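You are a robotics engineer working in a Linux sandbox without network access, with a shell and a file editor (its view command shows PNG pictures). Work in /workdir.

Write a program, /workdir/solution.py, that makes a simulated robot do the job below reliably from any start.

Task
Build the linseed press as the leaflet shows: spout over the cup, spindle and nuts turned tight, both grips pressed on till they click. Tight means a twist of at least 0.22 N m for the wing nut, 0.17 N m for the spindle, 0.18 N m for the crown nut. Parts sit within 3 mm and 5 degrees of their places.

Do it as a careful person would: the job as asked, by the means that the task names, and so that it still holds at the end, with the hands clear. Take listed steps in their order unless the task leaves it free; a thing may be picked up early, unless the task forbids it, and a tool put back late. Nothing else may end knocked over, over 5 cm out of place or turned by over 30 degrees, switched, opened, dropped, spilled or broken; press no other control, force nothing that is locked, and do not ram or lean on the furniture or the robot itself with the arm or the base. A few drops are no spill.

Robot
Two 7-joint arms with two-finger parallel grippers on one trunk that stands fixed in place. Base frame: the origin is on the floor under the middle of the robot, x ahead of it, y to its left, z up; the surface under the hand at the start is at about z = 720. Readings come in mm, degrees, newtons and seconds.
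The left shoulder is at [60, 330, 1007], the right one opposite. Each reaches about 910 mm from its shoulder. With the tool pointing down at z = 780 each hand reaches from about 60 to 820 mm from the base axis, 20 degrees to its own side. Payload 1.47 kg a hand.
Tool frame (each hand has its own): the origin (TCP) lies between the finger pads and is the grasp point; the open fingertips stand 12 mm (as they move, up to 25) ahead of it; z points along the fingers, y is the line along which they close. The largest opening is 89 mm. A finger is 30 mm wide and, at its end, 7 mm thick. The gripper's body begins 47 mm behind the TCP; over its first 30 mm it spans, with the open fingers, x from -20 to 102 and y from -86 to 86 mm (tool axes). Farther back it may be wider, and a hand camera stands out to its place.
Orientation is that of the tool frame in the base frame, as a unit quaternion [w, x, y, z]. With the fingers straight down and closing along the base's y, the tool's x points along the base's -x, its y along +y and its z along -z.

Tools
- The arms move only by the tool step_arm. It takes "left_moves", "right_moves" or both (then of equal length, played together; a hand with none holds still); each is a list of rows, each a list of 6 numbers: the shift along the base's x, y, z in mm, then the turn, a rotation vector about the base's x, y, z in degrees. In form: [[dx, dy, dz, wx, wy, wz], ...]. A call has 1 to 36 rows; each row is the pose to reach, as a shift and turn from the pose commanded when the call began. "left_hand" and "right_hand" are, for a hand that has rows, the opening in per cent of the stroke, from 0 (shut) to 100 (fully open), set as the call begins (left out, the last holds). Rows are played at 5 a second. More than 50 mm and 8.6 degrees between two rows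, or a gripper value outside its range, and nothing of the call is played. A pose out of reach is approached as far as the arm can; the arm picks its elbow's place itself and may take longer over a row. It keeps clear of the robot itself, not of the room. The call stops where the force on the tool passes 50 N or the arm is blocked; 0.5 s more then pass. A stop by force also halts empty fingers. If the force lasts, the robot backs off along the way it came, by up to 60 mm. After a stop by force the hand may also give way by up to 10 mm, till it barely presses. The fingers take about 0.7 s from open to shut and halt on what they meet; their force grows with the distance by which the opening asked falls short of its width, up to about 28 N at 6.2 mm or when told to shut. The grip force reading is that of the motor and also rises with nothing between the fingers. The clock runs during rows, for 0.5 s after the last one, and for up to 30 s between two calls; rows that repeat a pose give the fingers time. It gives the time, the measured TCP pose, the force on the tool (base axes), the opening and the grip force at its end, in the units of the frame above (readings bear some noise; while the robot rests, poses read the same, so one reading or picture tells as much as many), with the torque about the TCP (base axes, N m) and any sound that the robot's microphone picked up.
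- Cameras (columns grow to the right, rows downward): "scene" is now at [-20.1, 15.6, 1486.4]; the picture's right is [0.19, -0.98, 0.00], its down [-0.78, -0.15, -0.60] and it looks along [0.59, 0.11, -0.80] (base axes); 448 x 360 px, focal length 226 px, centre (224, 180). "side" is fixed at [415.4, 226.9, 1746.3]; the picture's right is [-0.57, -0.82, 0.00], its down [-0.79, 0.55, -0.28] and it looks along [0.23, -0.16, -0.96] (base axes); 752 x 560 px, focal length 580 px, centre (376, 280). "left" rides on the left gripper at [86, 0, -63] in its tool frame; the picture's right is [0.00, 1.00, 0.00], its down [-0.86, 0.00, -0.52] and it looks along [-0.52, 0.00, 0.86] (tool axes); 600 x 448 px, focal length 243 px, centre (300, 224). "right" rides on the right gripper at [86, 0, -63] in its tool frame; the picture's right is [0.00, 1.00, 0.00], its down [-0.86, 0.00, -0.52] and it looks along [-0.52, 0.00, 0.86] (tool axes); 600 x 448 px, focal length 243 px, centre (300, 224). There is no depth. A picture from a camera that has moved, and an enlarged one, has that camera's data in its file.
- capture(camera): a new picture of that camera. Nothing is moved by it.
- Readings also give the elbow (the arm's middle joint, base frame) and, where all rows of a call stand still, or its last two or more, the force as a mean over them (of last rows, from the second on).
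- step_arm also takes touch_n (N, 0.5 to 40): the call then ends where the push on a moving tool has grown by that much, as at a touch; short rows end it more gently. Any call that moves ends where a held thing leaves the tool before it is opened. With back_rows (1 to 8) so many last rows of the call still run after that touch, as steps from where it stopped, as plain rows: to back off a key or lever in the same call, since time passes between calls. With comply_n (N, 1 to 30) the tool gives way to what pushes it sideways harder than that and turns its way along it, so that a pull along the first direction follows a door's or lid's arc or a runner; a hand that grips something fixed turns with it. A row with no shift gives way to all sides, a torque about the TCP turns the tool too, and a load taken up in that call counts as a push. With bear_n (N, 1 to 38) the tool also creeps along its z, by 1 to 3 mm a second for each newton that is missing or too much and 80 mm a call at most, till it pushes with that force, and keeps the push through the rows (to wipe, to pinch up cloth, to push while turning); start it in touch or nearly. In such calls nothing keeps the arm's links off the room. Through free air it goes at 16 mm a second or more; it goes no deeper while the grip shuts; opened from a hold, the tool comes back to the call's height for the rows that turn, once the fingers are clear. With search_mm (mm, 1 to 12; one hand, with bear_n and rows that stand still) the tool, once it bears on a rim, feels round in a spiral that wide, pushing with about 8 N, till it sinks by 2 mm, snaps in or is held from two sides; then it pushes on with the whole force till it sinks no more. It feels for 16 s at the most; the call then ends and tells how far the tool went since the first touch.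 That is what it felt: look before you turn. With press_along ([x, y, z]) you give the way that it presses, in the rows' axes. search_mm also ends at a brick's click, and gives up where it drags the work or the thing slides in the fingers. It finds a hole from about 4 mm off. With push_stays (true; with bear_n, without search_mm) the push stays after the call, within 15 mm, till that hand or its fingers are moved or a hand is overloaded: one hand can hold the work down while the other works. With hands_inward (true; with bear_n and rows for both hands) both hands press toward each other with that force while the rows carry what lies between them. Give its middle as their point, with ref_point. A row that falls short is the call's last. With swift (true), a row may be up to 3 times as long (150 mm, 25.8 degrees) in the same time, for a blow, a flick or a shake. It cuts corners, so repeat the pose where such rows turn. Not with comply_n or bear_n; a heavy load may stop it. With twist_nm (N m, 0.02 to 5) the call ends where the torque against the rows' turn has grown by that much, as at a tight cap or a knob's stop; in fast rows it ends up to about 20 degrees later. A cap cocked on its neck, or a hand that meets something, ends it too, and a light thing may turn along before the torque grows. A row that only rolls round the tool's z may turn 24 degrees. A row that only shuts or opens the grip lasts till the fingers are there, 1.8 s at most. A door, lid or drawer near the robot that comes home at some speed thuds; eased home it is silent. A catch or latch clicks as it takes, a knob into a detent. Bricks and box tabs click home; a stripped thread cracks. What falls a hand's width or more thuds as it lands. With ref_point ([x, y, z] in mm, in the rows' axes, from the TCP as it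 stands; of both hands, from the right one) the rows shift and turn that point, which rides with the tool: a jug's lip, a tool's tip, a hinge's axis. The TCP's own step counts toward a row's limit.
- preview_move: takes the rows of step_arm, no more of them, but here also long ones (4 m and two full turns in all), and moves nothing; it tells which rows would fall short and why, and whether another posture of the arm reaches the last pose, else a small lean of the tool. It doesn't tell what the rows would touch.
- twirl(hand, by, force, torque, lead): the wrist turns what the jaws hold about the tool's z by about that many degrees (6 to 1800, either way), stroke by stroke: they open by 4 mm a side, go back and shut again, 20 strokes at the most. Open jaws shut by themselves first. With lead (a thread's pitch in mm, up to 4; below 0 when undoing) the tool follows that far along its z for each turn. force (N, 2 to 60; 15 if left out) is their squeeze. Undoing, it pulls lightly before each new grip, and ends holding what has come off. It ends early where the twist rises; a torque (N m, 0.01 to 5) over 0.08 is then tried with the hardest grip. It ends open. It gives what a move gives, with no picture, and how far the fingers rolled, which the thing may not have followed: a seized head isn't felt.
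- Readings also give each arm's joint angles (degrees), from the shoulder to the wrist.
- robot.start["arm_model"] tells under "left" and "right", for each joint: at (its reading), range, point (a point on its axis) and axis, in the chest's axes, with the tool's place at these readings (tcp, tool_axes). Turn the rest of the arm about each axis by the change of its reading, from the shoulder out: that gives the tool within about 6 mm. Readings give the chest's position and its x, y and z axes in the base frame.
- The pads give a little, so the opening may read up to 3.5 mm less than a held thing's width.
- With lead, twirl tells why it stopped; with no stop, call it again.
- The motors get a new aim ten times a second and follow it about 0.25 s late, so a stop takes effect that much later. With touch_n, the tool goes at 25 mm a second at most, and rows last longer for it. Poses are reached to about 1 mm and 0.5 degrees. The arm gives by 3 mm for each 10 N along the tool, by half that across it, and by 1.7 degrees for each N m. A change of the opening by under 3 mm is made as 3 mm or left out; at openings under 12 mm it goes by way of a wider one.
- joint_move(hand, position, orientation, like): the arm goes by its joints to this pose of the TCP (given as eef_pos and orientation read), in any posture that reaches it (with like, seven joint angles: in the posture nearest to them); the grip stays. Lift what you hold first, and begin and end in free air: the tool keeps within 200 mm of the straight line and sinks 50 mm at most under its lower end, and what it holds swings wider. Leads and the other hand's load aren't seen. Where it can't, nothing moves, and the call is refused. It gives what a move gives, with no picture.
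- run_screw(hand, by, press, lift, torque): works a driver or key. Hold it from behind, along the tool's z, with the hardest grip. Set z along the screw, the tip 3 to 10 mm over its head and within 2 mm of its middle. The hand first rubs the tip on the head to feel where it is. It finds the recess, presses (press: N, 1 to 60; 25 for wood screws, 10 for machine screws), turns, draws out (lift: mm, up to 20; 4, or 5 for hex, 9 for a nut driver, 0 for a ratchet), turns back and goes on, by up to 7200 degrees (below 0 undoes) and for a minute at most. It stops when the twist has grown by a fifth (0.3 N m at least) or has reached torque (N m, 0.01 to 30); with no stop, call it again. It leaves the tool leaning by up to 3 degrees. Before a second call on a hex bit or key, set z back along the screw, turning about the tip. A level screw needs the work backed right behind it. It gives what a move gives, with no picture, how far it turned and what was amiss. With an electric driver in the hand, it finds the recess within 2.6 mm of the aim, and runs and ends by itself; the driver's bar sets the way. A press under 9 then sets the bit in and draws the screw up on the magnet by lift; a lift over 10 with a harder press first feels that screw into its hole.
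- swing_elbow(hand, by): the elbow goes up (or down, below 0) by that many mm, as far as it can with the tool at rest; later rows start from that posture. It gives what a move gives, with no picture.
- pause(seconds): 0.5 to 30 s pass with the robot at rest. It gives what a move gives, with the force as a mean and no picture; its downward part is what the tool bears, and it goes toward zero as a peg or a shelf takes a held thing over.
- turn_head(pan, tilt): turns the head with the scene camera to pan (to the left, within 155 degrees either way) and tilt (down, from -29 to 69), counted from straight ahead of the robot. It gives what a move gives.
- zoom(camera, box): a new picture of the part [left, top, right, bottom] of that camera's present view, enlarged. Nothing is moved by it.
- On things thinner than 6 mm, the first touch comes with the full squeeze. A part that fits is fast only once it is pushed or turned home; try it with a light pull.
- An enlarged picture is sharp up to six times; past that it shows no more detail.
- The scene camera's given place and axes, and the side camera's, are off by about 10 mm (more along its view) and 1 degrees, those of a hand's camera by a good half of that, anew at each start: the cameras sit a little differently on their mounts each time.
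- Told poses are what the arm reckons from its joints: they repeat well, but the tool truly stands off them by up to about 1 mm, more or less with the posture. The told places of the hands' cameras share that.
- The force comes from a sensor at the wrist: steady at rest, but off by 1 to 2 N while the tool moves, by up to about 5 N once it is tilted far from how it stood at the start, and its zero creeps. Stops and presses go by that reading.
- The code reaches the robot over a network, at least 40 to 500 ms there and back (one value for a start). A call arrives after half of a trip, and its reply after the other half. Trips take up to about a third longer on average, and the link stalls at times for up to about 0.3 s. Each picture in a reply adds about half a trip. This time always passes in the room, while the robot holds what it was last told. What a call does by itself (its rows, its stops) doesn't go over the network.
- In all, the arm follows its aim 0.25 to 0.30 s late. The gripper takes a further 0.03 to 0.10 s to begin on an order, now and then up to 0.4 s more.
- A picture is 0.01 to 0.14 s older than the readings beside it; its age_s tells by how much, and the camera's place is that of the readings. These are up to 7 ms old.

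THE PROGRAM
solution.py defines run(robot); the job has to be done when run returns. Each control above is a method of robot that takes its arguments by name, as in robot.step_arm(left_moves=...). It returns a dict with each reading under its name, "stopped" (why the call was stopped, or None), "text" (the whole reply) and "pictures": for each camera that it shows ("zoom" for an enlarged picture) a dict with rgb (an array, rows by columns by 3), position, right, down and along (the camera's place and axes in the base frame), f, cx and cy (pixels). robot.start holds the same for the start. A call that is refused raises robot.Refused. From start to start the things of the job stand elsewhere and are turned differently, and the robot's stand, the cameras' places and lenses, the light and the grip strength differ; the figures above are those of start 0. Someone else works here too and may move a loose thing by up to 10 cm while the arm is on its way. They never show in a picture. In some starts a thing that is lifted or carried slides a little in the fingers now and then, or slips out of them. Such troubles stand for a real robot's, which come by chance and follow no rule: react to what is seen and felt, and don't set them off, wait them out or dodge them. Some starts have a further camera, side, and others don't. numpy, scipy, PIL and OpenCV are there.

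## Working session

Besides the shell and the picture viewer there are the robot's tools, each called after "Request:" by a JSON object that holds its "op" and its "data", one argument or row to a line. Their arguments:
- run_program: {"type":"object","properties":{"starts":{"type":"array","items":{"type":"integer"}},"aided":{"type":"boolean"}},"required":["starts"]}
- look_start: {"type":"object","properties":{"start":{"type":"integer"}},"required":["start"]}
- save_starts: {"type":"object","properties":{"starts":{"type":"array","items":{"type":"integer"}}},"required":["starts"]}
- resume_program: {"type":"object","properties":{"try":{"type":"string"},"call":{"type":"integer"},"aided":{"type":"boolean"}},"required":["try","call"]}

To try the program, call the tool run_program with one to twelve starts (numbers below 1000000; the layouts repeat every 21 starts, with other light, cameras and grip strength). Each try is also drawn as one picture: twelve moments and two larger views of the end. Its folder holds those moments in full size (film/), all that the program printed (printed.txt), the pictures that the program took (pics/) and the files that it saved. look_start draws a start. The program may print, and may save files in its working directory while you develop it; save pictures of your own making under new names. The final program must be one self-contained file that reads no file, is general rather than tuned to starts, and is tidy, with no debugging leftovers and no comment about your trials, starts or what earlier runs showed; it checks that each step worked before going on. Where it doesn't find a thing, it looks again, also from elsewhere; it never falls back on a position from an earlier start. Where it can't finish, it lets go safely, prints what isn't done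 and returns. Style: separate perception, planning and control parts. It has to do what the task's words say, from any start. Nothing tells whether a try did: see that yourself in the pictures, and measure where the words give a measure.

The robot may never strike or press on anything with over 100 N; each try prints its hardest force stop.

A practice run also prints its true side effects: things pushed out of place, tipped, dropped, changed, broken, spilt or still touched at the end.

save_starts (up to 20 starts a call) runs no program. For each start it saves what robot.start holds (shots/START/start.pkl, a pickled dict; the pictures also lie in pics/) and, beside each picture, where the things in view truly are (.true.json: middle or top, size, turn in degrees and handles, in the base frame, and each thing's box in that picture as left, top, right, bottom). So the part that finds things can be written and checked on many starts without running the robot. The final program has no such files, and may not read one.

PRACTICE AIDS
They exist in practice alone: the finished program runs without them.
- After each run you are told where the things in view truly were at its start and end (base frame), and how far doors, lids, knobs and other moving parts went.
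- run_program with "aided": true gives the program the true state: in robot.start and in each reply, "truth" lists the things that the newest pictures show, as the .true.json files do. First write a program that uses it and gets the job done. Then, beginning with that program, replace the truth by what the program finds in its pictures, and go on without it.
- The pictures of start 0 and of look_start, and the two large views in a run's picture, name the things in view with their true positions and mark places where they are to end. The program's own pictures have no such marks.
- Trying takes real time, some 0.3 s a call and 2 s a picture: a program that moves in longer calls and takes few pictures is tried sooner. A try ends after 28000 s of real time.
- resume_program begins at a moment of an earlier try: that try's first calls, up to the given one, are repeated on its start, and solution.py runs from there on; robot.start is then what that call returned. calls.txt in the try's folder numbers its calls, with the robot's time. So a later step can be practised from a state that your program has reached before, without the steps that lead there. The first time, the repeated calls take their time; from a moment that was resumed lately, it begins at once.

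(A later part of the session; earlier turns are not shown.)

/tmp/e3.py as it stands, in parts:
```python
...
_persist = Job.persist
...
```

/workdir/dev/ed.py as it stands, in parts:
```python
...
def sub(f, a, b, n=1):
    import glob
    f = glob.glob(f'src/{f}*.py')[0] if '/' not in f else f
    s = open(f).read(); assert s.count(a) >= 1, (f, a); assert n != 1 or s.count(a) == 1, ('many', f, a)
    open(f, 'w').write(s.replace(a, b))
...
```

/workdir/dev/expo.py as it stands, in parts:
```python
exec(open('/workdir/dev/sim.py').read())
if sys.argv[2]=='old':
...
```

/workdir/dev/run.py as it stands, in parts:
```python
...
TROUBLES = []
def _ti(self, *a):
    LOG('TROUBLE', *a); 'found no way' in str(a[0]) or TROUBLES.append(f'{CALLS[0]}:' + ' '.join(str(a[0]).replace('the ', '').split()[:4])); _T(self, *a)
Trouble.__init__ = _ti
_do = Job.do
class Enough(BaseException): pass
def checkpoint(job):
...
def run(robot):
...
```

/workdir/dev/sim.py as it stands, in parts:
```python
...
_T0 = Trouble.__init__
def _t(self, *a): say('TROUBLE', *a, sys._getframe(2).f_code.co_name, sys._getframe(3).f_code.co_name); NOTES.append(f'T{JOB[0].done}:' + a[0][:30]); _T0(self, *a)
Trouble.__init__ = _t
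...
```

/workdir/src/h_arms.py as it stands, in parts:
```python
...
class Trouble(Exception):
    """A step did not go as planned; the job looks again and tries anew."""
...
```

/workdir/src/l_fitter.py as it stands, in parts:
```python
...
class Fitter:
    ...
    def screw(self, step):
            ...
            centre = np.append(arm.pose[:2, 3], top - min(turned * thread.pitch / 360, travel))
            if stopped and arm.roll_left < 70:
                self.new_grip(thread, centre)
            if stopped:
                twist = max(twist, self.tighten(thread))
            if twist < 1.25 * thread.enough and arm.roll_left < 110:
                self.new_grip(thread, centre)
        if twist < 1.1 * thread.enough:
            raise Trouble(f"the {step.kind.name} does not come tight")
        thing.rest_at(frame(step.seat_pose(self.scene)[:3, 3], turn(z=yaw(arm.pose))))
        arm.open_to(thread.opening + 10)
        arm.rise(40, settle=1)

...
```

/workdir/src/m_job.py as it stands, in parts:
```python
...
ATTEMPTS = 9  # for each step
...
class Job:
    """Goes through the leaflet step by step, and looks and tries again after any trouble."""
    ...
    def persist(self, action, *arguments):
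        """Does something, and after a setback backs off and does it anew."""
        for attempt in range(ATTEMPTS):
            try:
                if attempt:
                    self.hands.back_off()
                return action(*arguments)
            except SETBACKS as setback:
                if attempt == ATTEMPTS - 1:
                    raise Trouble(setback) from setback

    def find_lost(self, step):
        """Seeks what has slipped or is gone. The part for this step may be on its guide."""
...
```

View /tmp/m.png

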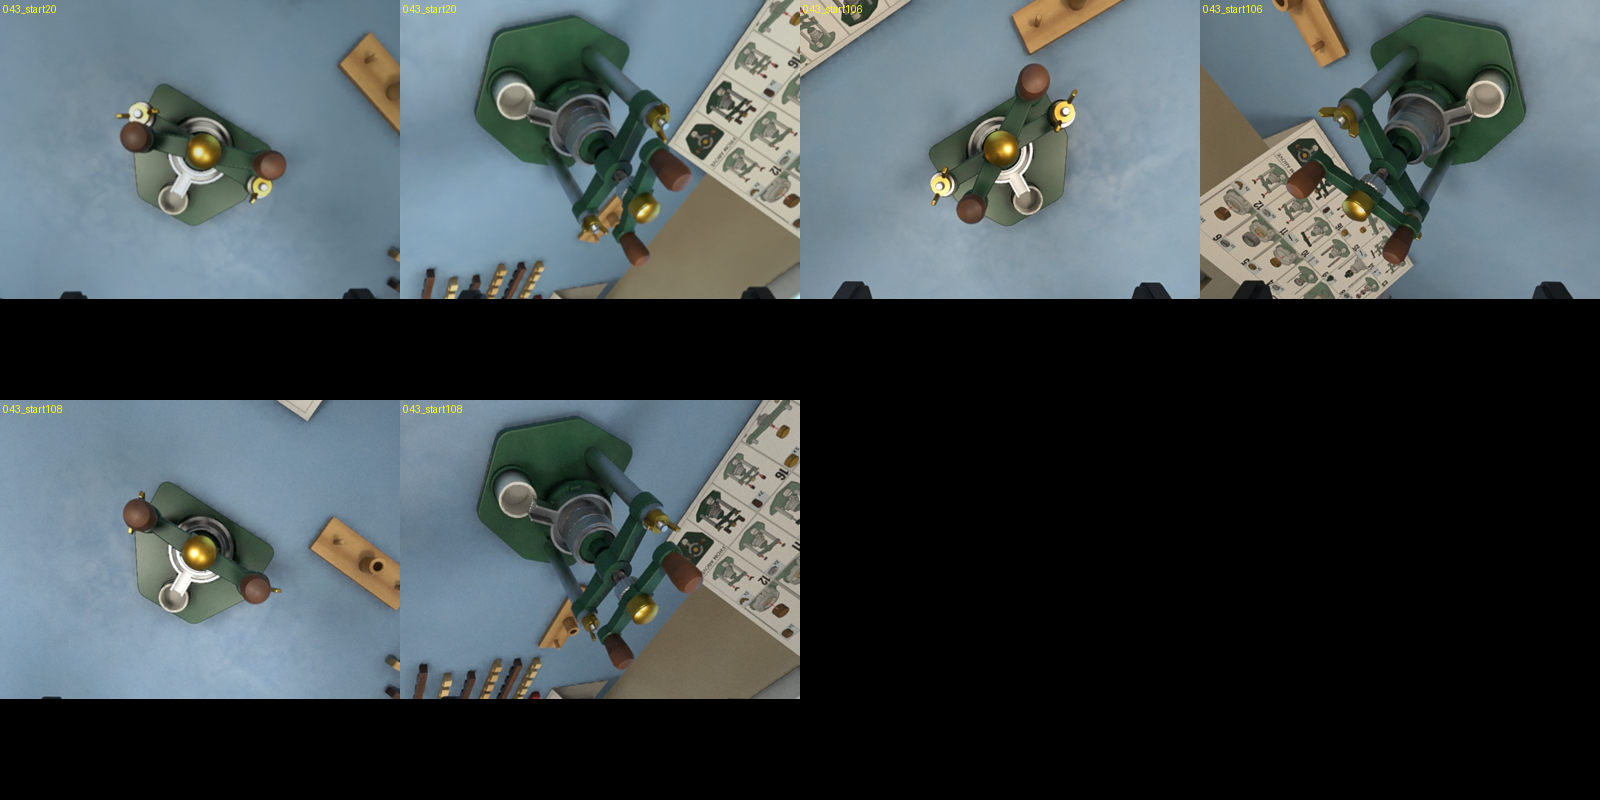

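```bash
cd /workdir; cat src/k_hands.py
```

```text
# =============================================================================
# Control: looking, taking, carrying and setting down
# =============================================================================

SURVEY_SHIFTS = ((0, 0), (-50, 70), (-25, -45))


def station(x, y, z=TABLE + 450):
    """The tool pose from which the camera at that point looks down on the table, clear of the fingers."""
    axes = turn(z=180) @ DOWN @ turn(y=18)
    return frame(np.array([x, y, z]) - apply(axes, CAMERA_MOUNT[:3, 3]), axes)


def way_out(tool):
    """The steepest way up that keeps to the plane of the pads."""
    return unit(Z - tool[2, 1] * tool[:3, 1])


class Load:
    """A part between the fingers of an arm, and the plan for it."""

    def __init__(self, arm, thing, plan, in_hand):
        self.arm, self.thing, self.in_hand = arm, thing, in_hand
        self.grasp, self.target, self.opening = plan.grasp, plan.target, plan.release_opening
        self.tries = 0

    @property
    def pose(self):
        return self.arm.pose @ self.in_hand

    @property
    def blocker(self):
        return self.thing.kind.shape, self.pose

    def tool_for(self, pose, period):
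        """The tool pose that gives the part this pose, with as little turning as the period allows."""
        now = self.arm.aim @ self.in_hand
        if period:
            pose = min(alike(period, pose), key=lambda other: distance(other, now)[1])
        else:
            pose = frame(pose[:3, 3], rotation(swing(now[:3, 2], pose[:3, 2])) @ now[:3, :3])
        return pose @ inverse(self.in_hand)

    def aim_at(self, site, terrain):
        """Plans anew for the part as it is held now. Tells whether it can go to the site so."""
        self.grasp = Grasp(inverse(self.in_hand), self.grasp.width)
        (cost,), (self.target,), (self.opening,) = site.rate(self.arm.chain, [self.grasp], terrain, np.array([99.0]))
        return np.isfinite(cost)


class Hands:
    """Both arms at work on the scene. One of them works at a time."""

    def __init__(self, robot):
        self.link = Link(robot)
        self.arms = {side: Arm(self.link, side) for side in ("left", "right")}
        self.chains = {side: arm.chain for side, arm in self.arms.items()}
        self.arm = self.arms["left"]
        self.scene = Scene()
        self.load = None
        self.surveys = 0

    def watch(self, stopped):
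        """Raises where a move has lost its load, or should have been free and was stopped."""
        load = self.load
        if load and (load.arm.width < load.grasp.width - 6 or "left the tool" in self.link.readings["text"]):
            load.thing.pose, self.load = load.pose, None
            self.scene.lose(load.thing)
            raise Slip(f"the {load.thing.kind.name} slipped out of the fingers")
        if stopped:
            raise Trouble(stopped)

    def router(self, arm, opening=None):
        load = apply(self.load.in_hand, self.load.thing.kind.shape.surface[::5]) if self.load else np.zeros((0, 3))
        return Router(arm.chain, self.scene.terrain(), arm.width if self.load or not opening else opening, load)

    def come_over(self, arm, goal):
        """Goes to where the way on to the goal is straight."""
        router = self.router(arm)
        ends = router.route(arm.aim, goal)
        if ends:
            (first, _), (last, angles) = ends
            if distance(arm.aim, first)[0] > 3:
                self.watch(arm.move(first))
            return self.watch(arm.swing(last, angles))
        first, last = router.top_of(arm.aim), router.top_of(goal)
        postures = router.detour(first, last)
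        if postures is None:
            raise Trouble("there is no free way")
        self.watch(arm.move(first))
        for pose, angles in zip([*arm.chain.forward(postures)[0][:-1], last], postures):
            self.watch(arm.swing(pose, angles))

    def travel(self, arm, goal, openings=()):
        """Goes to a pose, with the first of the openings that the fingers have ample room for there, or the last."""
        terrain = self.scene.terrain()
        suited = [opening for opening in openings
                  if opening == openings[-1] or hand_clear(goal[None], (opening,), terrain, 1)[0]]
        if suited and suited[0] < arm.width - 3:
            self.watch(arm.move(self.router(arm).top_of(arm.aim)))
            arm.open_to(suited[0])
        with arm.trying(goal):
            self.come_over(arm, goal)
            self.watch(arm.move(goal, 25, settle=2))
        if suited and suited[0] > arm.width + 3:
            arm.open_to(suited[0])

    def park(self, arm):
        rest = station(400, 480 * np.sign(arm.chain.shoulder[1]))
        if distance(arm.aim, rest)[0] > 30:
            self.come_over(arm, rest)

    def use(self, side):
        """The arm of that side, with the other one out of its way."""
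        for arm in self.arms.values():
            if arm.side != side:
                self.park(arm)
        self.arm = self.arms[side]
        return self.arm

    def back_off(self):
        """Gets the working hand clear after a trouble: with its load if that comes along, else open."""
        arm, load = self.arm, self.load
        if load:
            points = apply(load.pose, load.thing.kind.shape.surface[::10])
            stopped = arm.rise(max(HOVER - self.scene.terrain().room(points, 1.5).min(), 0), 5, touch_n=15)
            self.watch(None)
            if not stopped or norm(arm.force) < 8:
                return
            load.thing.pose, self.load = load.pose, None
            self.scene.lose(load.thing)
        arm.open_to(min(arm.width + 14, STROKE))
        arm.rise(35, 10)

    def survey(self, **terms):
        """Looks the whole table over, each time from a little elsewhere, and takes stock. Gives sharp views."""
        sharp, whole, (ahead, aside) = [], [], SURVEY_SHIFTS[self.surveys % len(SURVEY_SHIFTS)]
        self.surveys += 1
        for arm in self.arms.values():
            if self.scene.base:
                self.park(arm)
                arm.open_to(STROKE)
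            else:
                arm.rise(max(TABLE + 360 - arm.pose[2, 3], 0))
        for x in (750, 440):
            for arm in self.arms.values():
                self.watch(arm.swing_to(station(x + ahead, (240 + aside) * np.sign(arm.chain.shoulder[1]))))
                if not self.scene.base and x == 750 and arm.eye.calibrate() < 0.55 and self.surveys < 3:
                    raise Trouble("the fingers are not clearly seen")
                sharp.append(arm.eye.wide())
                whole.append(arm.eye.whole())
        self.scene.take_stock(sharp, **terms)
        self.scene.unknown = np.minimum(self.scene.unknown, unknown_heights(whole, self.scene.things))
        return sharp

    def glance(self, spot, except_for):
        """Looks over the table round a spot, if a camera gets there, and takes stock. Gives sharp views."""
        views = []
        with contextlib.suppress(OutOfSight):
            views.append(self.look_from(np.append(spot[:2], TABLE), (380, 440)).wide())
            self.scene.take_stock(views, except_for)
        return views

    def look_from(self, spot, ranges, other_than=None, subject=None):
        """Brings a camera to where it sees a spot freely, from another side than a view did. Gives that eye."""
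        poses, ways = viewpoints(spot, ranges)
        cameras = poses[:, :3, 3] + poses[:, :3, :3] @ CAMERA_MOUNT[:3, 3]
        costs = 0.04 * arccos(-ways[:, 2]) + 0.008 * np.linalg.norm(cameras - spot, axis=1)
        if other_than:
            costs += 0.3 * np.maximum(40 - arccos(ways @ unit(spot - other_than.eye)), 0)
        options = []
        for arm in [self.load.arm] if self.load else self.arms.values():
            lengths = np.linalg.norm(poses[:, :3, 3] - arm.aim[:3, 3], axis=1)
            totals = costs + self.router(arm, STROKE).rate(poses) + 0.003 * lengths
            options += [(totals[k], k, arm.side) for k in np.argsort(totals)[:40] if np.isfinite(totals[k])]
        if not options:
            raise OutOfSight("no camera gets a view of that spot")
        patch = spot + [(0, 0, 8), (12, 0, 8), (-12, 0, 8), (0, 12, 8), (0, -12, 8)]
        near = [(shape, inverse(pose)) for shape, pose in self.scene.blockers(subject)
                if norm((pose[:3, 3] - spot)[:2]) < 200]

        def cost(option):
            hidden = [shape.hides(apply(back, patch), apply(back, cameras[option[1]])) for shape, back in near]
            return option[0] + 6 * np.any([np.zeros(len(patch)), *hidden], axis=0).mean()

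        _, k, side = min(options, key=cost)
        arm = self.use(side)
        self.travel(arm, poses[k], () if self.load else (STROKE,))
        return arm.eye

    def two_views(self, spot, radius, subject=None):
        """Close views of all within the radius of a spot, from two sides."""
        views = []
        for _ in range(2):
            eye = self.look_from(spot, (170 + radius, 250 + radius), views[0] if views else None, subject)
            views.append(eye.close_up(spot[None], radius, self.scene.blockers(subject)))
        return views

    def examine(self, kind, spot, guesses=(), subject=None):
        """The part of that kind that lies in whatever way on the surface at a spot, or None."""
        try:
            views = self.two_views(spot + 8 * Z, kind.shape.radius + 25, subject)
        except OutOfSight:
            return None
        fit = identify(views, kind, spot, guesses)
        return fit and Thing(kind, fit.pose, fit.score, studied=True)

    def search(self, lost):
        """Seeks a part: round where it was, then all over the table. Gives it, unless taking stock has found it."""
        scene, kind, doubtful = self.scene, lost.kind, []
        count, earlier = scene.missing().get(kind, 0), len(lost.dead_ends)
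        for look in (functools.partial(self.glance, lost.middle), self.survey):
            views = look(except_for=kind)
            if scene.missing().get(kind, 0) < max(count, 1):
                return None
            fresh = [spot for spot in scene.hints(views, lost)
                     if all(norm(spot - other) > 15 for other in lost.dead_ends[earlier:])]
            for spot in fresh[:3]:
                lost.dead_ends.append(spot)
                thing = self.examine(kind, spot)
                if thing and thing.convincing:
                    return thing
                if thing and not scene.is_cluttered(thing.middle):
                    doubtful.append(thing)
        if not doubtful:
            raise Trouble(f"the {kind.name} is nowhere to be seen")
        return max(doubtful, key=lambda thing: thing.score)

    def seek(self, lost):
        """Looks for a lost part where it last rested, if it left the hand near there, and then elsewhere."""
        points = apply(lost.rested, lost.kind.shape.surface)
        spot = np.append(apply(lost.rested, lost.kind.shape.middle)[:2], points[:, 2].min())
        if norm((lost.middle - spot)[:2]) < 40:
            thing = self.examine(lost.kind, spot, [lost.rested])
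            if thing and thing.convincing:
                return thing
        return self.search(lost)

    def find_press(self):
        """Seeks the base round where it was."""
        scene, base = self.scene, self.scene.base
        eye = self.look_from(base.pose[:3, 3] + 20 * Z, (420, 480), subject=base)
        held = [self.load.blocker] if self.load else []
        poses = [turned_about(base.pose, base.middle, angle * Z) for angle in range(-48, 49, 4)]
        fit = locate(eye.whole(held), BASE.shape, poses, 130, (4, 4, 0.7, 0, 0, 3), keep=6)
        elsewhere = fit.evidence > 10 and max(distance(fit.pose, base.pose)) > 7
        if elsewhere:
            scene.move_base(fit.pose)
        if not scene.look_at_press(eye, held, trust=1 if elsewhere else 0.5):
            raise Trouble("the base is nowhere to be seen")

    def plan(self, thing, target):
        terrain = self.scene.terrain(thing)
        return plan_transfer(thing.kind, picking_site(thing, terrain), target, terrain, self.chains)

    def staging_plan(self, thing, without=(), righting=False):
        """A way to lay a part where it is easier to take, were some other things not there."""
        terrain = self.scene.terrain(thing, *without)
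        site = staging_site(thing, terrain, righting)
        return plan_transfer(thing.kind, picking_site(thing, terrain), site, terrain, self.chains)

    def grip(self, arm, goal, plan, kind):
        """Comes down over a part, in the plane of the pads, and shuts the fingers on it."""
        self.watch(arm.move(moved(goal, 40 * way_out(goal)), 15, opening=plan.pick_opening))
        if arm.move(goal, 5, settle=1, touch_n=5) and arm.pose[2, 3] > goal[2, 3] + 1.5:
            raise Trouble(f"the fingers met something beside the {kind.name}")
        held = arm.pinch(plan.grasp.width) if kind.soft else arm.shut_on(plan.grasp.width)
        if not held:
            raise Trouble(f"the {kind.name} is not properly between the fingers")

    def take(self, thing, plan):
        """Looks at the thing from over it, grips it as planned and lifts it."""
        scene, grasp, before = self.scene, plan.grasp, thing.pose
        arm, rise = self.use(plan.side), picking_site(thing, scene.terrain(thing)).rise
        self.travel(arm, shift(z=rise) @ plan.source @ grasp.pose, (STROKE, plan.pick_opening))
        if not scene.look_at(arm.eye, thing):
            scene.lose(thing)
            raise Trouble(f"the {thing.kind.name} is not where it was")
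        if max(distance(before, thing.pose)) > 9:
            raise Trouble(f"the {thing.kind.name} has moved")
        source = thing.pose @ inverse(before) @ plan.source
        scene.lose(thing)
        with arm.trying(source @ grasp.pose):
            self.grip(arm, source @ grasp.pose, plan, thing.kind)
        scene.lost.remove(thing)
        thing.score = 1.0
        in_hand = inverse(arm.pose) @ source
        self.load = Load(arm, thing, plan, moved(in_hand, (inverse(grasp.pose) - in_hand)[1, 3] * Y))
        self.watch(arm.rise(rise, 10))

    def carry_over(self, pose):
        """Carries the load, low over the table as far as may be, to where it can come straight down to a pose."""
        arm, goal = self.arm, pose @ inverse(self.load.in_hand)
        foot = self.router(arm).foot(arm.aim, goal)
        if foot is not None:
            with arm.trying(foot):
                self.come_over(arm, foot)
        with arm.trying(goal):
            self.come_over(arm, goal)

    def look_in_hand(self):
        """Follows the load as it slides in the fingers."""
        load, arm = self.load, self.arm
        view = arm.eye.close_up(apply(load.pose, load.thing.kind.shape.surface[::20]), 8, self.scene.blockers())
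        fit = sight_in_hand(view, load.thing.kind, arm.pose, load.in_hand)
        if fit.sure or (fit.score > 0.46 and fit.points > 250):
            load.in_hand = inverse(arm.pose) @ fit.pose

    def let_go(self, rise):
        load, self.load = self.load, None
        self.arm.open_to(load.opening)
        self.arm.move(moved(self.arm.aim, rise * way_out(self.arm.aim)), 15, settle=1)

    def set_down(self):
        """Sets the load on the table as planned."""
        load, arm = self.load, self.arm
        thing, pose = load.thing, load.target
        self.travel(arm, shift(z=25) @ pose @ inverse(load.in_hand))
        self.look_in_hand()
        goal = load.tool_for(pose, thing.kind.period)
        self.watch(arm.move(shift(z=10) @ goal, 10))
        arm.move(shift(z=-3) @ goal, 1.5, touch_n=3)
        self.watch(None)
        self.let_go(45)
        thing.rest_at(thing.kind.settled(pose))
        thing.studied, thing.shifts = False, thing.shifts + 1
        self.scene.add(thing)

    def put_aside(self):
        """Frees the hand of its load: onto a bare spot, or else back to where it lay."""
        load, terrain = self.load, self.scene.terrain()
        if not load.aim_at(staging_site(load.thing, terrain), terrain):
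            load.target, load.opening = load.thing.rested, load.grasp.opening(RELEASE_GAPS[-1])
        self.set_down()

    def move_aside(self, thing, righting=False):
        """Lays a part where it is easier to take. Tells whether there is a way to."""
        plan = self.staging_plan(thing, righting=righting)
        if plan:
            self.take(thing, plan)
            self.set_down()
        return bool(plan)

    def haul(self, thing, plan):
        """Draws a thing over the table as planned. Where it ends has to be seen anew."""
        scene, arm, middle = self.scene, self.use(plan.side), thing.middle
        rise = max(40, thing.points[:, 2].max() - plan.pose[2, 3] + 35)
        self.travel(arm, shift(z=rise) @ plan.pose, (plan.opening,))
        if thing is not scene.base and not scene.look_at(arm.eye, thing):
            return
        goal = moved(plan.pose, (thing.middle - middle) * (1, 1, 0))
        arm.move(shift(z=8) @ goal, 5, touch_n=5)
        arm.move(goal, 1.5, settle=1, touch_n=5)
        if arm.pose[2, 3] < goal[2, 3] + 4 and not plan.opening:
            arm.move(moved(arm.aim, plan.way), 5, settle=1, touch_n=12)
        elif arm.pose[2, 3] < goal[2, 3] + 4:
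            if arm.shut_slowly():
                arm.move(moved(arm.aim, plan.way + Z), 5, settle=1)
            arm.open_to(min(arm.width + 14, plan.opening))
        thing.rest_at(moved(thing.pose, (arm.pose - goal)[:3, 3] * (1, 1, 0)))
        arm.chain.shunned.append(goal)
        arm.rise(rise, 10)

    def draw_near(self, thing):
        """Drags or rakes a part that no hand can lift as it lies. Tells whether there is a way to."""
        plan = drag(thing, self.scene.terrain, self.chains) or rake(thing, self.scene.terrain, self.chains)
        if plan:
            self.haul(thing, plan)
            self.scene.lose(thing)
            found = self.seek(thing)
            self.scene.lost.remove(thing)
            if found:
                self.scene.add(found)
        return bool(plan)
```

```bash
cd /workdir; cat dev/hooks.py | head -120; cat dev/ed.py
```

```text
# ---------------- development hooks (not part of the final program) ----------------
import pickle, time, os, json, traceback, sys
np.set_printoptions(precision=2, suppress=True, linewidth=220)
_log = open("log.txt", "w", buffering=1)
CALLS = [0]
def LOG(*a):
    print(f"[{CALLS[0]}]", *a, file=_log)
class Spy:
    def __init__(s, robot, start=None):
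        s._r = robot; s.start = start or robot.start; s.Refused = robot.Refused; s.truth = None; s.side = 'left'
    def __getattr__(s, name):
        f = getattr(s._r, name)
        def g(**k):
            CALLS[0] += 1
            try: r = f(**k)
            except s.Refused as e:
                CALLS[0] -= 1; LOG(name, 'REFUSED', e); raise
            if r.get('truth'):
                s.truth = r['truth']
                if CALLS[0] < 47: TRUTH.update({(t['name'], tuple(np.round(t['centre']))): t for t in s.truth})
            if 't' in r and name not in ('zoom', 'capture'):
                h = k.get('hand') or ('left' if 'left_moves' in k else 'right' if 'right_moves' in k else s.side); s.side = h
                kk = {a: b for a, b in k.items() if not a.endswith('_moves') and a not in ('orientation', 'like', 'hand')}
                rows = k.get(h + '_moves')
                extra = [l for l in r['text'].split('\n') if not re.match(r'(t:|left_|right_|chest|head pan|truth|stopped|(left|right) joints allow)', l)]
                LOG(f"{r['t']:.1f}", name, h[0], f"{len(rows)}x{np.array(rows[-1])}" if rows else '', {a: (np.round(b, 1).tolist() if not isinstance(b, (str, bool)) else b) for a, b in kk.items()} or '',
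                    '->', r[h + '_eef_pos'], 'F', r[h + '_contact_force'], *(('M', r[h + '_moment']) if norm(r[h + '_moment']) > .15 else ()), 'w', r[h + '_gripper_width'], *(('gf', r[h + '_gripper_force']) if h + '_hand' in k else ()),
                    np.round(r[h + '_joint angles']).astype(int).tolist() if name == 'joint_move' or r['stopped'] else '', 'STOP ' + r['stopped'].replace('the commanded pose is now the measured one', '').replace('the force on the tool changed by as much as was asked', 'touch').replace('stopped ', '') if r['stopped'] else '', ' | '.join(extra)[:400])
            return r
        return g
def DRAW(view, items, label='', gamma=.7):
    im = np.ascontiguousarray((255 * (view.rgb[..., ::-1] / 255.) ** gamma).astype(np.uint8))
    for shape, pose in items:
        o = Outline(view, shape, pose)
        if not len(o): continue
        for p, s in zip(o.pixels, o.agreement()):
            cv2.circle(im, tuple(np.round(p * 8).astype(int)), 7, (0, 255, 0) if s > .5 else (0, 0, 255), -1, cv2.LINE_AA, 3)
    cv2.putText(im, f"{CALLS[0]} {label}", (5, 18), 0, .55, (0, 255, 255), 2)
    os.makedirs('dbg', exist_ok=True)
    cv2.imwrite(f"dbg/{CALLS[0]:04d}_{label.split(':')[0].replace(' ', '_')}.jpg", im, [cv2.IMWRITE_JPEG_QUALITY, 88])
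KIND = {k.name: k for k in KINDS}
def dump_scene(sc):
    return dict(base=sc.base.pose if sc.base else None, built=[(t.kind.name, t.pose) for t in sc.built], loose=[(t.kind.name, t.pose, t.score) for t in sc.loose], unknown=sc.unknown, lost2=[(t.kind.name, t.pose, t.rested) for t in sc.lost])
def load_scene(d):
    sc = Scene(); sc.base = Thing(BASE, d['base']); sc.built = [Thing(KIND[n], p) for n, p in d['built']]
    sc.loose = [Thing(KIND[n], p, s) for n, p, s in d['loose']]; sc.unknown = d['unknown']
    for n, p, r in d.get('lost2', []):
        t = Thing(KIND[n], r); sc.lost.append(t)
        if not np.allclose(p, r): t.pose = p
    return sc
def judge(truth):
    by = collections.defaultdict(list)
    for t in truth or []: by[t['name']].append(t)
    if not by['press base']: return 'no truth'
    b = by['press base'][0]; P = frame((*b['centre'][:2], 720), turn(z=b['yaw'])) @ shift(0, 25); back = inverse(P)
    out = []
    for name, ts in by.items():
        for t in sorted(ts, key=lambda t: t['centre'][2]):
            p = apply(back, t['centre'])
            if name == 'press base' or norm(p[:2]) > 120: continue
            LOG('TRUTH', name, p.round(1), t.get('foot_top_z'), 'yaw', round(wrap(t['yaw'] - b['yaw'])), 'tilt', t.get('tilt'))
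            if name in ('drain plate', 'cage ring', 'linseed puck', 'press piston'): out.append(f'{norm(p[:2]):.1f}')
            if (t.get('tilt') or 0) > 2 and t['tilt'] < 178: out.append(f'TILT {name} {t["tilt"]}')
    return ' '.join(out)
_score_in = Scene.score_in
def _si(self, views, thing):
    r = _score_in(self, views, thing)
    if sys._getframe(2).f_code.co_name == 'look_over' or sys._getframe(1).f_code.co_name == 'look_over': LOG('FINAL', thing.kind.name, r and round(r, 2))
    return r
Scene.score_in = _si

def pack(v):
    d = {k: x for k, x in v.__dict__.items() if k in ('camera', 'focal', 'centre')}
    d['png'] = cv2.imencode('.jpg', v.rgb[..., ::-1], [cv2.IMWRITE_JPEG_QUALITY, 98, cv2.IMWRITE_JPEG_SAMPLING_FACTOR, cv2.IMWRITE_JPEG_SAMPLING_FACTOR_444])[1]; d['tool'] = v.blockers[0][1]
    return d
def unpack(d):
    rgb = np.ascontiguousarray(cv2.imdecode(d['png'], 1)[..., ::-1])
    return View(dict(rgb=rgb, f=d['focal'], cx=d['centre'][0] + .5, cy=d['centre'][1] + .5), d['camera'], [(finger_shape(STROKE), d['tool'])])
_ts = Scene.take_stock
def _ts2(self, views, *a, **k):
    if CALLS[0]: pickle.dump(dict(views=[pack(v) for v in views], scene=dump_scene(self), truth=TRUTH), open(f'stock_{CALLS[0]}.pkl', 'wb'))
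    return _ts(self, views, *a, **k)
Scene.take_stock = _ts2
_uh = unknown_heights
def unknown_heights(views, things):
    if CALLS[0]: pickle.dump([pack(v) for v in views], open(f'whole_{CALLS[0]}.pkl', 'wb'))
    return _uh(views, things)
TRUTH = {}
import os
os.chdir('/workdir')
def sub(f, a, b, n=1):
    import glob
    f = glob.glob(f'src/{f}*.py')[0] if '/' not in f else f
    s = open(f).read(); assert s.count(a) >= 1, (f, a); assert n != 1 or s.count(a) == 1, ('many', f, a)
    open(f, 'w').write(s.replace(a, b))
def between(f, a, b, new):
    import glob
    f = glob.glob(f'src/{f}*.py')[0] if '/' not in f else f
    s = open(f).read(); i = s.index(a); j = s.index(b, i + 1) if b else len(s)
    open(f, 'w').write(s[:i] + new + s[j:])
```

```bash
cd /workdir; cat > /tmp/e4.py <<'E'
exec(open('/workdir/dev/ed.py').read())
sub('m_', '''                if attempt == ATTEMPTS - 1:
                    raise Trouble(setback) from setback
''', '''                if attempt == ATTEMPTS - 1:
                    raise Trouble(setback) from setback
                print(f"Trying again: {setback}.")
''')
sub('l_', '''            raise Trouble(f"the {step.kind.name} does not come tight")
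''', '''            raise Trouble(f"the {step.kind.name} does not come tight")
        print(f"The {step.kind.name} is tight at {twist:.2f} N m.")
''')
sub('dev/run.py', '''_do = Job.do
''', '''_persist = Job.persist
def _persist2(self, action, *a):
    def act(*a):
        try: return action(*a)
        except (ValueError, IndexError, cv2.error):
            LOG(traceback.format_exc()); TROUBLES.append(f'{CALLS[0]}:EXC'); raise
    return _persist(self, act, *a)
Job.persist = _persist2
_print = print
def print(*a):
    LOG('PRINT', *a)
    if not str(a[0]).startswith('Trying again') and ' is tight at ' not in str(a[0]): _print(*a)
_do = Job.do
''')
sub('dev/run.py', "'found no way' in str(a[0])", "'found no way' in str(a[0])")
s=open('dev/sim.py').read()
open('dev/sim.py','w').write(s.replace('a[0][:30]','str(a[0])[:30]'))
E
python3 /tmp/e4.py; ./mk '{"troubles":25}'; grep -il "crack\|thud" runs/04[0-2]*/log.txt; grep -ho "sound[^|]*" runs/040*/log.txt | sed 's/[0-9.]\+/N/g' | sort | uniq -c | sort -rn | head; cat src/h_arms.py | head -80
```

```text
runs/040_start57/log.txt
runs/040_start58/log.txt
runs/040_start69/log.txt


# =============================================================================
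# Control: the arms
# =============================================================================

class Trouble(Exception):
    """A step did not go as planned; the job looks again and tries anew."""


class OutOfSight(Trouble):
    """No camera can be brought to see a spot."""


class Slip(Trouble):
    """A part has left the fingers."""


class Link:
    """The robot, with the newest readings that it sent and the number of clicks that it has heard."""

    def __init__(self, robot):
        self.robot, self.readings, self.clicks = robot, robot.start, 0

    def call(self, control, **arguments):
        try:
            self.readings = getattr(self.robot, control)(**arguments)
        except self.robot.Refused as refusal:
            raise Trouble(f"{control} was refused: {refusal}") from refusal
        self.clicks += bool(re.search("heard:.*(click|snap)", self.readings["text"]))
        return self.readings


class Arm:
    """One arm with its hand and camera."""

    def __init__(self, link, side):
        self.link, self.side = link, side
        self.chain = Chain(link.robot.start, side)
        self.eye = Eye(link.robot, self)
        self.aim = self.pose

    def reading(self, name):
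        return np.array(self.link.readings[f"{self.side}_{name}"], float)

    @property
    def pose(self):
        return frame(self.reading("eef_pos"), Rotation.from_quat(np.roll(self.reading("orientation"), -1)).as_matrix())

    @property
    def width(self):
        return float(self.reading("gripper_width"))

    @property
    def force(self):
        return self.reading("contact_force")

    @property
    def twist(self):
        """The torque that holds the tool back from turning clockwise, seen from above."""
        return float(self.reading("moment")[2])

    @contextlib.contextmanager
    def trying(self, pose):
        """Makes later plans shun a pose if the way to it ends in trouble."""
        try:
            yield
        except Trouble as trouble:
            if not isinstance(trouble, Slip):
                self.chain.shunned.append(pose)
            raise

    def act(self, control, aim=None, **arguments):
        """Makes a call that moves this arm towards aim. Tells why it was stopped, or None."""
        reply = self.link.call(control, **arguments)
        fell_short = aim is not None and "out of reach" in reply["text"]
        self.aim = self.pose if reply["stopped"] or fell_short or aim is None else aim
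        if fell_short and max(distance(self.pose, aim)) > 4:
            return reply["stopped"] or "the arm does not reach that far"
        return reply["stopped"]
```

Request:
{"op": "run_program", "data": {
  "starts": [210,211,213,214,215,219,220,223,224,226,227,230],
  "aided": true
}}

```text
start 210: the program crashed; ended at 1 s after 1 calls; force stops 0; side effects: none; picture: runs/044_start210/film.png
truly, at the start (base frame, mm): press base middle [603.0, 36.0, 811.0], turned -90.0 degrees; catch cup middle [485.0, 421.0, 736.0], turned 159.0 degrees; drip pan middle [717.0, 446.0, 729.0], turned 99.0 degrees; drain plate middle [526.0, 345.0, 726.0], turned 82.0 degrees; cage ring middle [651.0, 297.0, 731.0], turned -98.0 degrees; cage ring middle [774.0, 86.0, 731.0], turned -46.0 degrees; cage ring middle [765.0, 173.0, 731.0], turned -89.0 degrees; linseed puck middle [771.0, 0.0, 732.0], turned -164.0 degrees; press piston middle [819.0, -68.0, 738.0], turned 173.0 degrees; crosshead middle [665.0, -177.0, 732.0], turned -90.0 degrees; pillar middle [727.0, -110.0, 794.0], turned -90.0 degrees; thick washer middle [463.0, -198.0, 723.0], turned 54.0 degrees; pillar middle [727.0, -230.0, 794.0], turned -90.0 degrees; thick washer middle [485.0, -59.0, 723.0], turned 74.0 degrees; turning bar middle [377.0, 82.0, 734.0], turned 39.0 degrees; wing nut middle [422.0, -39.0, 730.0], turned 55.0 degrees
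truly, at the end (base frame, mm): press base middle [603.0, 36.0, 811.0], turned -90.0 degrees; catch cup middle [485.0, 421.0, 736.0], turned 159.0 degrees; drip pan middle [717.0, 446.0, 729.0], turned 99.0 degrees; drain plate middle [526.0, 345.0, 726.0], turned 82.0 degrees; cage ring middle [651.0, 297.0, 731.0], turned -98.0 degrees; cage ring middle [774.0, 86.0, 731.0], turned -46.0 degrees; cage ring middle [765.0, 173.0, 731.0], turned -89.0 degrees; linseed puck middle [771.0, 0.0, 732.0], turned -164.0 degrees; press piston middle [819.0, -68.0, 738.0], turned 173.0 degrees; crosshead middle [665.0, -177.0, 732.0], turned -90.0 degrees; pillar middle [727.0, -110.0, 794.0], turned -90.0 degrees; thick washer middle [463.0, -198.0, 723.0], turned 54.0 degrees; pillar middle [727.0, -230.0, 794.0], turned -90.0 degrees; thick washer middle [485.0, -59.0, 723.0], turned 74.0 degrees; turning bar middle [377.0, 82.0, 734.0], turned 39.0 degrees; wing nut middle [422.0, -39.0, 730.0], turned 55.0 degrees
eadings = getattr(self.robot, control)(**arguments)
                    ~~~~~~~~~~~~~~~~~~~~~~~~~~~~^^^^^^^^^^^^^
  File "solution.py", line 3007, in g
    LOG(f"{r['t']:.1f}", name, h[0], f"{len(rows)}x{np.array(rows[-1])}" if rows else '', {a: (np.round(b, 1).tolist() if not isinstance(b, (str, bool)) else b) for a, b in kk.items()} or '',
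    ~~~^^^^^^^^^^^^^^^^^^^^^^^^^^^^^^^^^^^^^^^^^^^^^^^^^^^^^^^^^^^^^^^^^^^^^^^^^^^^^^^^^^^^^^^^^^^^^^^^^^^^^^^^^^^^^^^^^^^^^^^^^^^^^^^^^^^^^^^^^^^^^^^^^^^^^^^^^^^^^^^^^^^^^^^^^^^^^^^^^^^^^^^^
        '->', r[h + '_eef_pos'], 'F', r[h + '_contact_force'], *(('M', r[h + '_moment']) if norm(r[h + '_moment']) > .15 else ()), 'w', r[h + '_gripper_width'], *(('gf', r[h + '_gripper_force']) if h + '_hand' in k else ()),
        ^^^^^^^^^^^^^^^^^^^^^^^^^^^^^^^^^^^^^^^^^^^^^^^^^^^^^^^^^^^^^^^^^^^^^^^^^^^^^^^^^^^^^^^^^^^^^^^^^^^^^^^^^^^^^^^^^^^^^^^^^^^^^^^^^^^^^^^^^^^^^^^^^^^^^^^^^^^^^^^^^^^^^^^^^^^^^^^^^^^^^^^^^^^^^^^^^^^^^^^^^^^^^^^^^^^^^^^^
        np.round(r[h + '_joint angles']).astype(int).tolist() if name == 'joint_move' or r['stopped'] else '', 'STOP ' + r['stopped'].replace('the commanded pose is now the measured one', '').replace('the force on the tool changed by as much as was asked', 'touch').replace('stopped ', '') if r['stopped'] else '', ' | '.join(extra)[:400])
        ^^^^^^^^^^^^^^^^^^^^^^^^^^^^^^^^^^^^^^^^^^^^^^^^^^^^^^^^^^^^^^^^^^^^^^^^^^^^^^^^^^^^^^^^^^^^^^^^^^^^^^^^^^^^^^^^^^^^^^^^^^^^^^^^^^^^^^^^^^^^^^^^^^^^^^^^^^^^^^^^^^^^^^^^^^^^^^^^^^^^^^^^^^^^^^^^^^^^^^^^^^^^^^^^^^^^^^^^^^^^^^^^^^^^^^^^^^^^^^^^^^^^^^^^^^^^^^^^^^^^^^^^^^^^^^^^^^^^^^^^^^^^^^^^^^^^^^^^^^^^^^^^^^^^^^^^^^^^^^^^^^^^^^^^^^^
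  File "solution.py", line 2988, in LOG
    print(f"[{CALLS[0]}]", *a, file=_log)
    ~~~~~^^^^^^^^^^^^^^^^^^^^^^^^^^^^^^^^
TypeError: print() got an unexpected keyword argument 'file'

During handling of the above exception, another exception occurred:

Traceback (most recent call last):
  File "solution.py", line 3164, in run
    LOG(traceback.format_exc()); print(traceback.format_exc()[-150:])
    ~~~^^^^^^^^^^^^^^^^^^^^^^^^
  File "solution.py", line 2988, in LOG
    print(f"[{CALLS[0]}]", *a, file=_log)
    ~~~~~^^^^^^^^^^^^^^^^^^^^^^^^^^^^^^^^
TypeError: print() got an unexpected keyword argument 'file'

start 211: the program crashed; ended at 1 s after 1 calls; force stops 0; side effects: none; picture: runs/044_start211/film.png
truly, at the start (base frame, mm): press base middle [537.0, 45.0, 811.0], turned -90.0 degrees; catch cup middle [362.0, 160.0, 736.0], turned 12.0 degrees; drip pan middle [707.0, 242.0, 729.0], turned -80.0 degrees; drain plate middle [320.0, 56.0, 726.0], turned 164.0 degrees; cage ring middle [298.0, 271.0, 731.0], turned -78.0 degrees; cage ring middle [534.0, 227.0, 731.0], turned 134.0 degrees; cage ring middle [468.0, 320.0, 731.0], turned -9.0 degrees; linseed puck middle [774.0, -47.0, 732.0], turned -65.0 degrees; press piston middle [755.0, -270.0, 738.0], turned 156.0 degrees; crosshead middle [677.0, 51.0, 732.0], turned 102.0 degrees; pillar middle [685.0, -82.0, 794.0], turned -92.0 degrees; thick washer middle [516.0, -193.0, 723.0], turned -179.0 degrees; pillar middle [681.0, -202.0, 794.0], turned -92.0 degrees; thick washer middle [363.0, -100.0, 723.0], turned 84.0 degrees; turning bar middle [588.0, -163.0, 734.0], turned 75.0 degrees; wing nut middle [371.0, -248.0, 730.0], turned -30.0 degrees
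truly, at the end (base frame, mm): press base middle [537.0, 45.0, 811.0], turned -90.0 degrees; catch cup middle [362.0, 160.0, 736.0], turned 12.0 degrees; drip pan middle [707.0, 242.0, 729.0], turned -80.0 degrees; drain plate middle [320.0, 56.0, 726.0], turned 164.0 degrees; cage ring middle [298.0, 271.0, 731.0], turned -78.0 degrees; cage ring middle [534.0, 227.0, 731.0], turned 134.0 degrees; cage ring middle [468.0, 320.0, 731.0], turned -9.0 degrees; linseed puck middle [774.0, -47.0, 732.0], turned -65.0 degrees; press piston middle [755.0, -270.0, 738.0], turned 156.0 degrees; crosshead middle [677.0, 51.0, 732.0], turned 102.0 degrees; pillar middle [685.0, -82.0, 794.0], turned -92.0 degrees; thick washer middle [516.0, -193.0, 723.0], turned -179.0 degrees; pillar middle [681.0, -202.0, 794.0], turned -92.0 degrees; thick washer middle [363.0, -100.0, 723.0], turned 84.0 degrees; turning bar middle [588.0, -163.0, 734.0], turned 75.0 degrees; wing nut middle [371.0, -248.0, 730.0], turned -30.0 degrees
eadings = getattr(self.robot, control)(**arguments)
                    ~~~~~~~~~~~~~~~~~~~~~~~~~~~~^^^^^^^^^^^^^
  File "solution.py", line 3007, in g
    LOG(f"{r['t']:.1f}", name, h[0], f"{len(rows)}x{np.array(rows[-1])}" if rows else '', {a: (np.round(b, 1).tolist() if not isinstance(b, (str, bool)) else b) for a, b in kk.items()} or '',
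    ~~~^^^^^^^^^^^^^^^^^^^^^^^^^^^^^^^^^^^^^^^^^^^^^^^^^^^^^^^^^^^^^^^^^^^^^^^^^^^^^^^^^^^^^^^^^^^^^^^^^^^^^^^^^^^^^^^^^^^^^^^^^^^^^^^^^^^^^^^^^^^^^^^^^^^^^^^^^^^^^^^^^^^^^^^^^^^^^^^^^^^^^^^^
        '->', r[h + '_eef_pos'], 'F', r[h + '_contact_force'], *(('M', r[h + '_moment']) if norm(r[h + '_moment']) > .15 else ()), 'w', r[h + '_gripper_width'], *(('gf', r[h + '_gripper_force']) if h + '_hand' in k else ()),
        ^^^^^^^^^^^^^^^^^^^^^^^^^^^^^^^^^^^^^^^^^^^^^^^^^^^^^^^^^^^^^^^^^^^^^^^^^^^^^^^^^^^^^^^^^^^^^^^^^^^^^^^^^^^^^^^^^^^^^^^^^^^^^^^^^^^^^^^^^^^^^^^^^^^^^^^^^^^^^^^^^^^^^^^^^^^^^^^^^^^^^^^^^^^^^^^^^^^^^^^^^^^^^^^^^^^^^^^^
        np.round(r[h + '_joint angles']).astype(int).tolist() if name == 'joint_move' or r['stopped'] else '', 'STOP ' + r['stopped'].replace('the commanded pose is now the measured one', '').replace('the force on the tool changed by as much as was asked', 'touch').replace('stopped ', '') if r['stopped'] else '', ' | '.join(extra)[:400])
        ^^^^^^^^^^^^^^^^^^^^^^^^^^^^^^^^^^^^^^^^^^^^^^^^^^^^^^^^^^^^^^^^^^^^^^^^^^^^^^^^^^^^^^^^^^^^^^^^^^^^^^^^^^^^^^^^^^^^^^^^^^^^^^^^^^^^^^^^^^^^^^^^^^^^^^^^^^^^^^^^^^^^^^^^^^^^^^^^^^^^^^^^^^^^^^^^^^^^^^^^^^^^^^^^^^^^^^^^^^^^^^^^^^^^^^^^^^^^^^^^^^^^^^^^^^^^^^^^^^^^^^^^^^^^^^^^^^^^^^^^^^^^^^^^^^^^^^^^^^^^^^^^^^^^^^^^^^^^^^^^^^^^^^^^^^^
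  File "solution.py", line 2988, in LOG
    print(f"[{CALLS[0]}]", *a, file=_log)
    ~~~~~^^^^^^^^^^^^^^^^^^^^^^^^^^^^^^^^
TypeError: print() got an unexpected keyword argument 'file'

During handling of the above exception, another exception occurred:

Traceback (most recent call last):
  File "solution.py", line 3164, in run
    LOG(traceback.format_exc()); print(traceback.format_exc()[-150:])
    ~~~^^^^^^^^^^^^^^^^^^^^^^^^
  File "solution.py", line 2988, in LOG
    print(f"[{CALLS[0]}]", *a, file=_log)
    ~~~~~^^^^^^^^^^^^^^^^^^^^^^^^^^^^^^^^
TypeError: print() got an unexpected keyword argument 'file'

start 213: the program crashed; ended at 1 s after 1 calls; force stops 0; side effects: none; picture: runs/044_start213/film.png
truly, at the start (base frame, mm): press base middle [601.0, -105.0, 811.0], turned -91.0 degrees; catch cup middle [565.0, 248.0, 736.0], turned -87.0 degrees; drip pan middle [750.0, 67.0, 729.0], turned -71.0 degrees; drain plate middle [507.0, 155.0, 726.0], turned 6.0 degrees; cage ring middle [414.0, 138.0, 731.0], turned -124.0 degrees; cage ring middle [762.0, -37.0, 731.0], turned -95.0 degrees; cage ring middle [668.0, 189.0, 731.0], turned -43.0 degrees; linseed puck middle [789.0, -156.0, 732.0], turned -167.0 degrees; press piston middle [438.0, -42.0, 738.0], turned -46.0 degrees; crosshead middle [649.0, -322.0, 732.0], turned -88.0 degrees; pillar middle [734.0, -272.0, 794.0], turned -94.0 degrees; thick washer middle [370.0, -429.0, 723.0], turned -92.0 degrees; pillar middle [727.0, -392.0, 794.0], turned -94.0 degrees; thick washer middle [519.0, -239.0, 723.0], turned 6.0 degrees; turning bar middle [533.0, -323.0, 734.0], turned -168.0 degrees; wing nut middle [419.0, -129.0, 730.0], turned -98.0 degrees
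truly, at the end (base frame, mm): press base middle [601.0, -105.0, 811.0], turned -91.0 degrees; catch cup middle [565.0, 248.0, 736.0], turned -87.0 degrees; drip pan middle [750.0, 67.0, 729.0], turned -71.0 degrees; drain plate middle [507.0, 155.0, 726.0], turned 6.0 degrees; cage ring middle [414.0, 138.0, 731.0], turned -124.0 degrees; cage ring middle [762.0, -37.0, 731.0], turned -95.0 degrees; cage ring middle [668.0, 189.0, 731.0], turned -43.0 degrees; linseed puck middle [789.0, -156.0, 732.0], turned -167.0 degrees; press piston middle [438.0, -42.0, 738.0], turned -46.0 degrees; crosshead middle [649.0, -322.0, 732.0], turned -88.0 degrees; pillar middle [734.0, -272.0, 794.0], turned -94.0 degrees; thick washer middle [370.0, -429.0, 723.0], turned -92.0 degrees; pillar middle [727.0, -392.0, 794.0], turned -94.0 degrees; thick washer middle [519.0, -239.0, 723.0], turned 6.0 degrees; turning bar middle [533.0, -323.0, 734.0], turned -168.0 degrees; wing nut middle [419.0, -129.0, 730.0], turned -98.0 degrees
eadings = getattr(self.robot, control)(**arguments)
                    ~~~~~~~~~~~~~~~~~~~~~~~~~~~~^^^^^^^^^^^^^
  File "solution.py", line 3007, in g
    LOG(f"{r['t']:.1f}", name, h[0], f"{len(rows)}x{np.array(rows[-1])}" if rows else '', {a: (np.round(b, 1).tolist() if not isinstance(b, (str, bool)) else b) for a, b in kk.items()} or '',
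    ~~~^^^^^^^^^^^^^^^^^^^^^^^^^^^^^^^^^^^^^^^^^^^^^^^^^^^^^^^^^^^^^^^^^^^^^^^^^^^^^^^^^^^^^^^^^^^^^^^^^^^^^^^^^^^^^^^^^^^^^^^^^^^^^^^^^^^^^^^^^^^^^^^^^^^^^^^^^^^^^^^^^^^^^^^^^^^^^^^^^^^^^^^^
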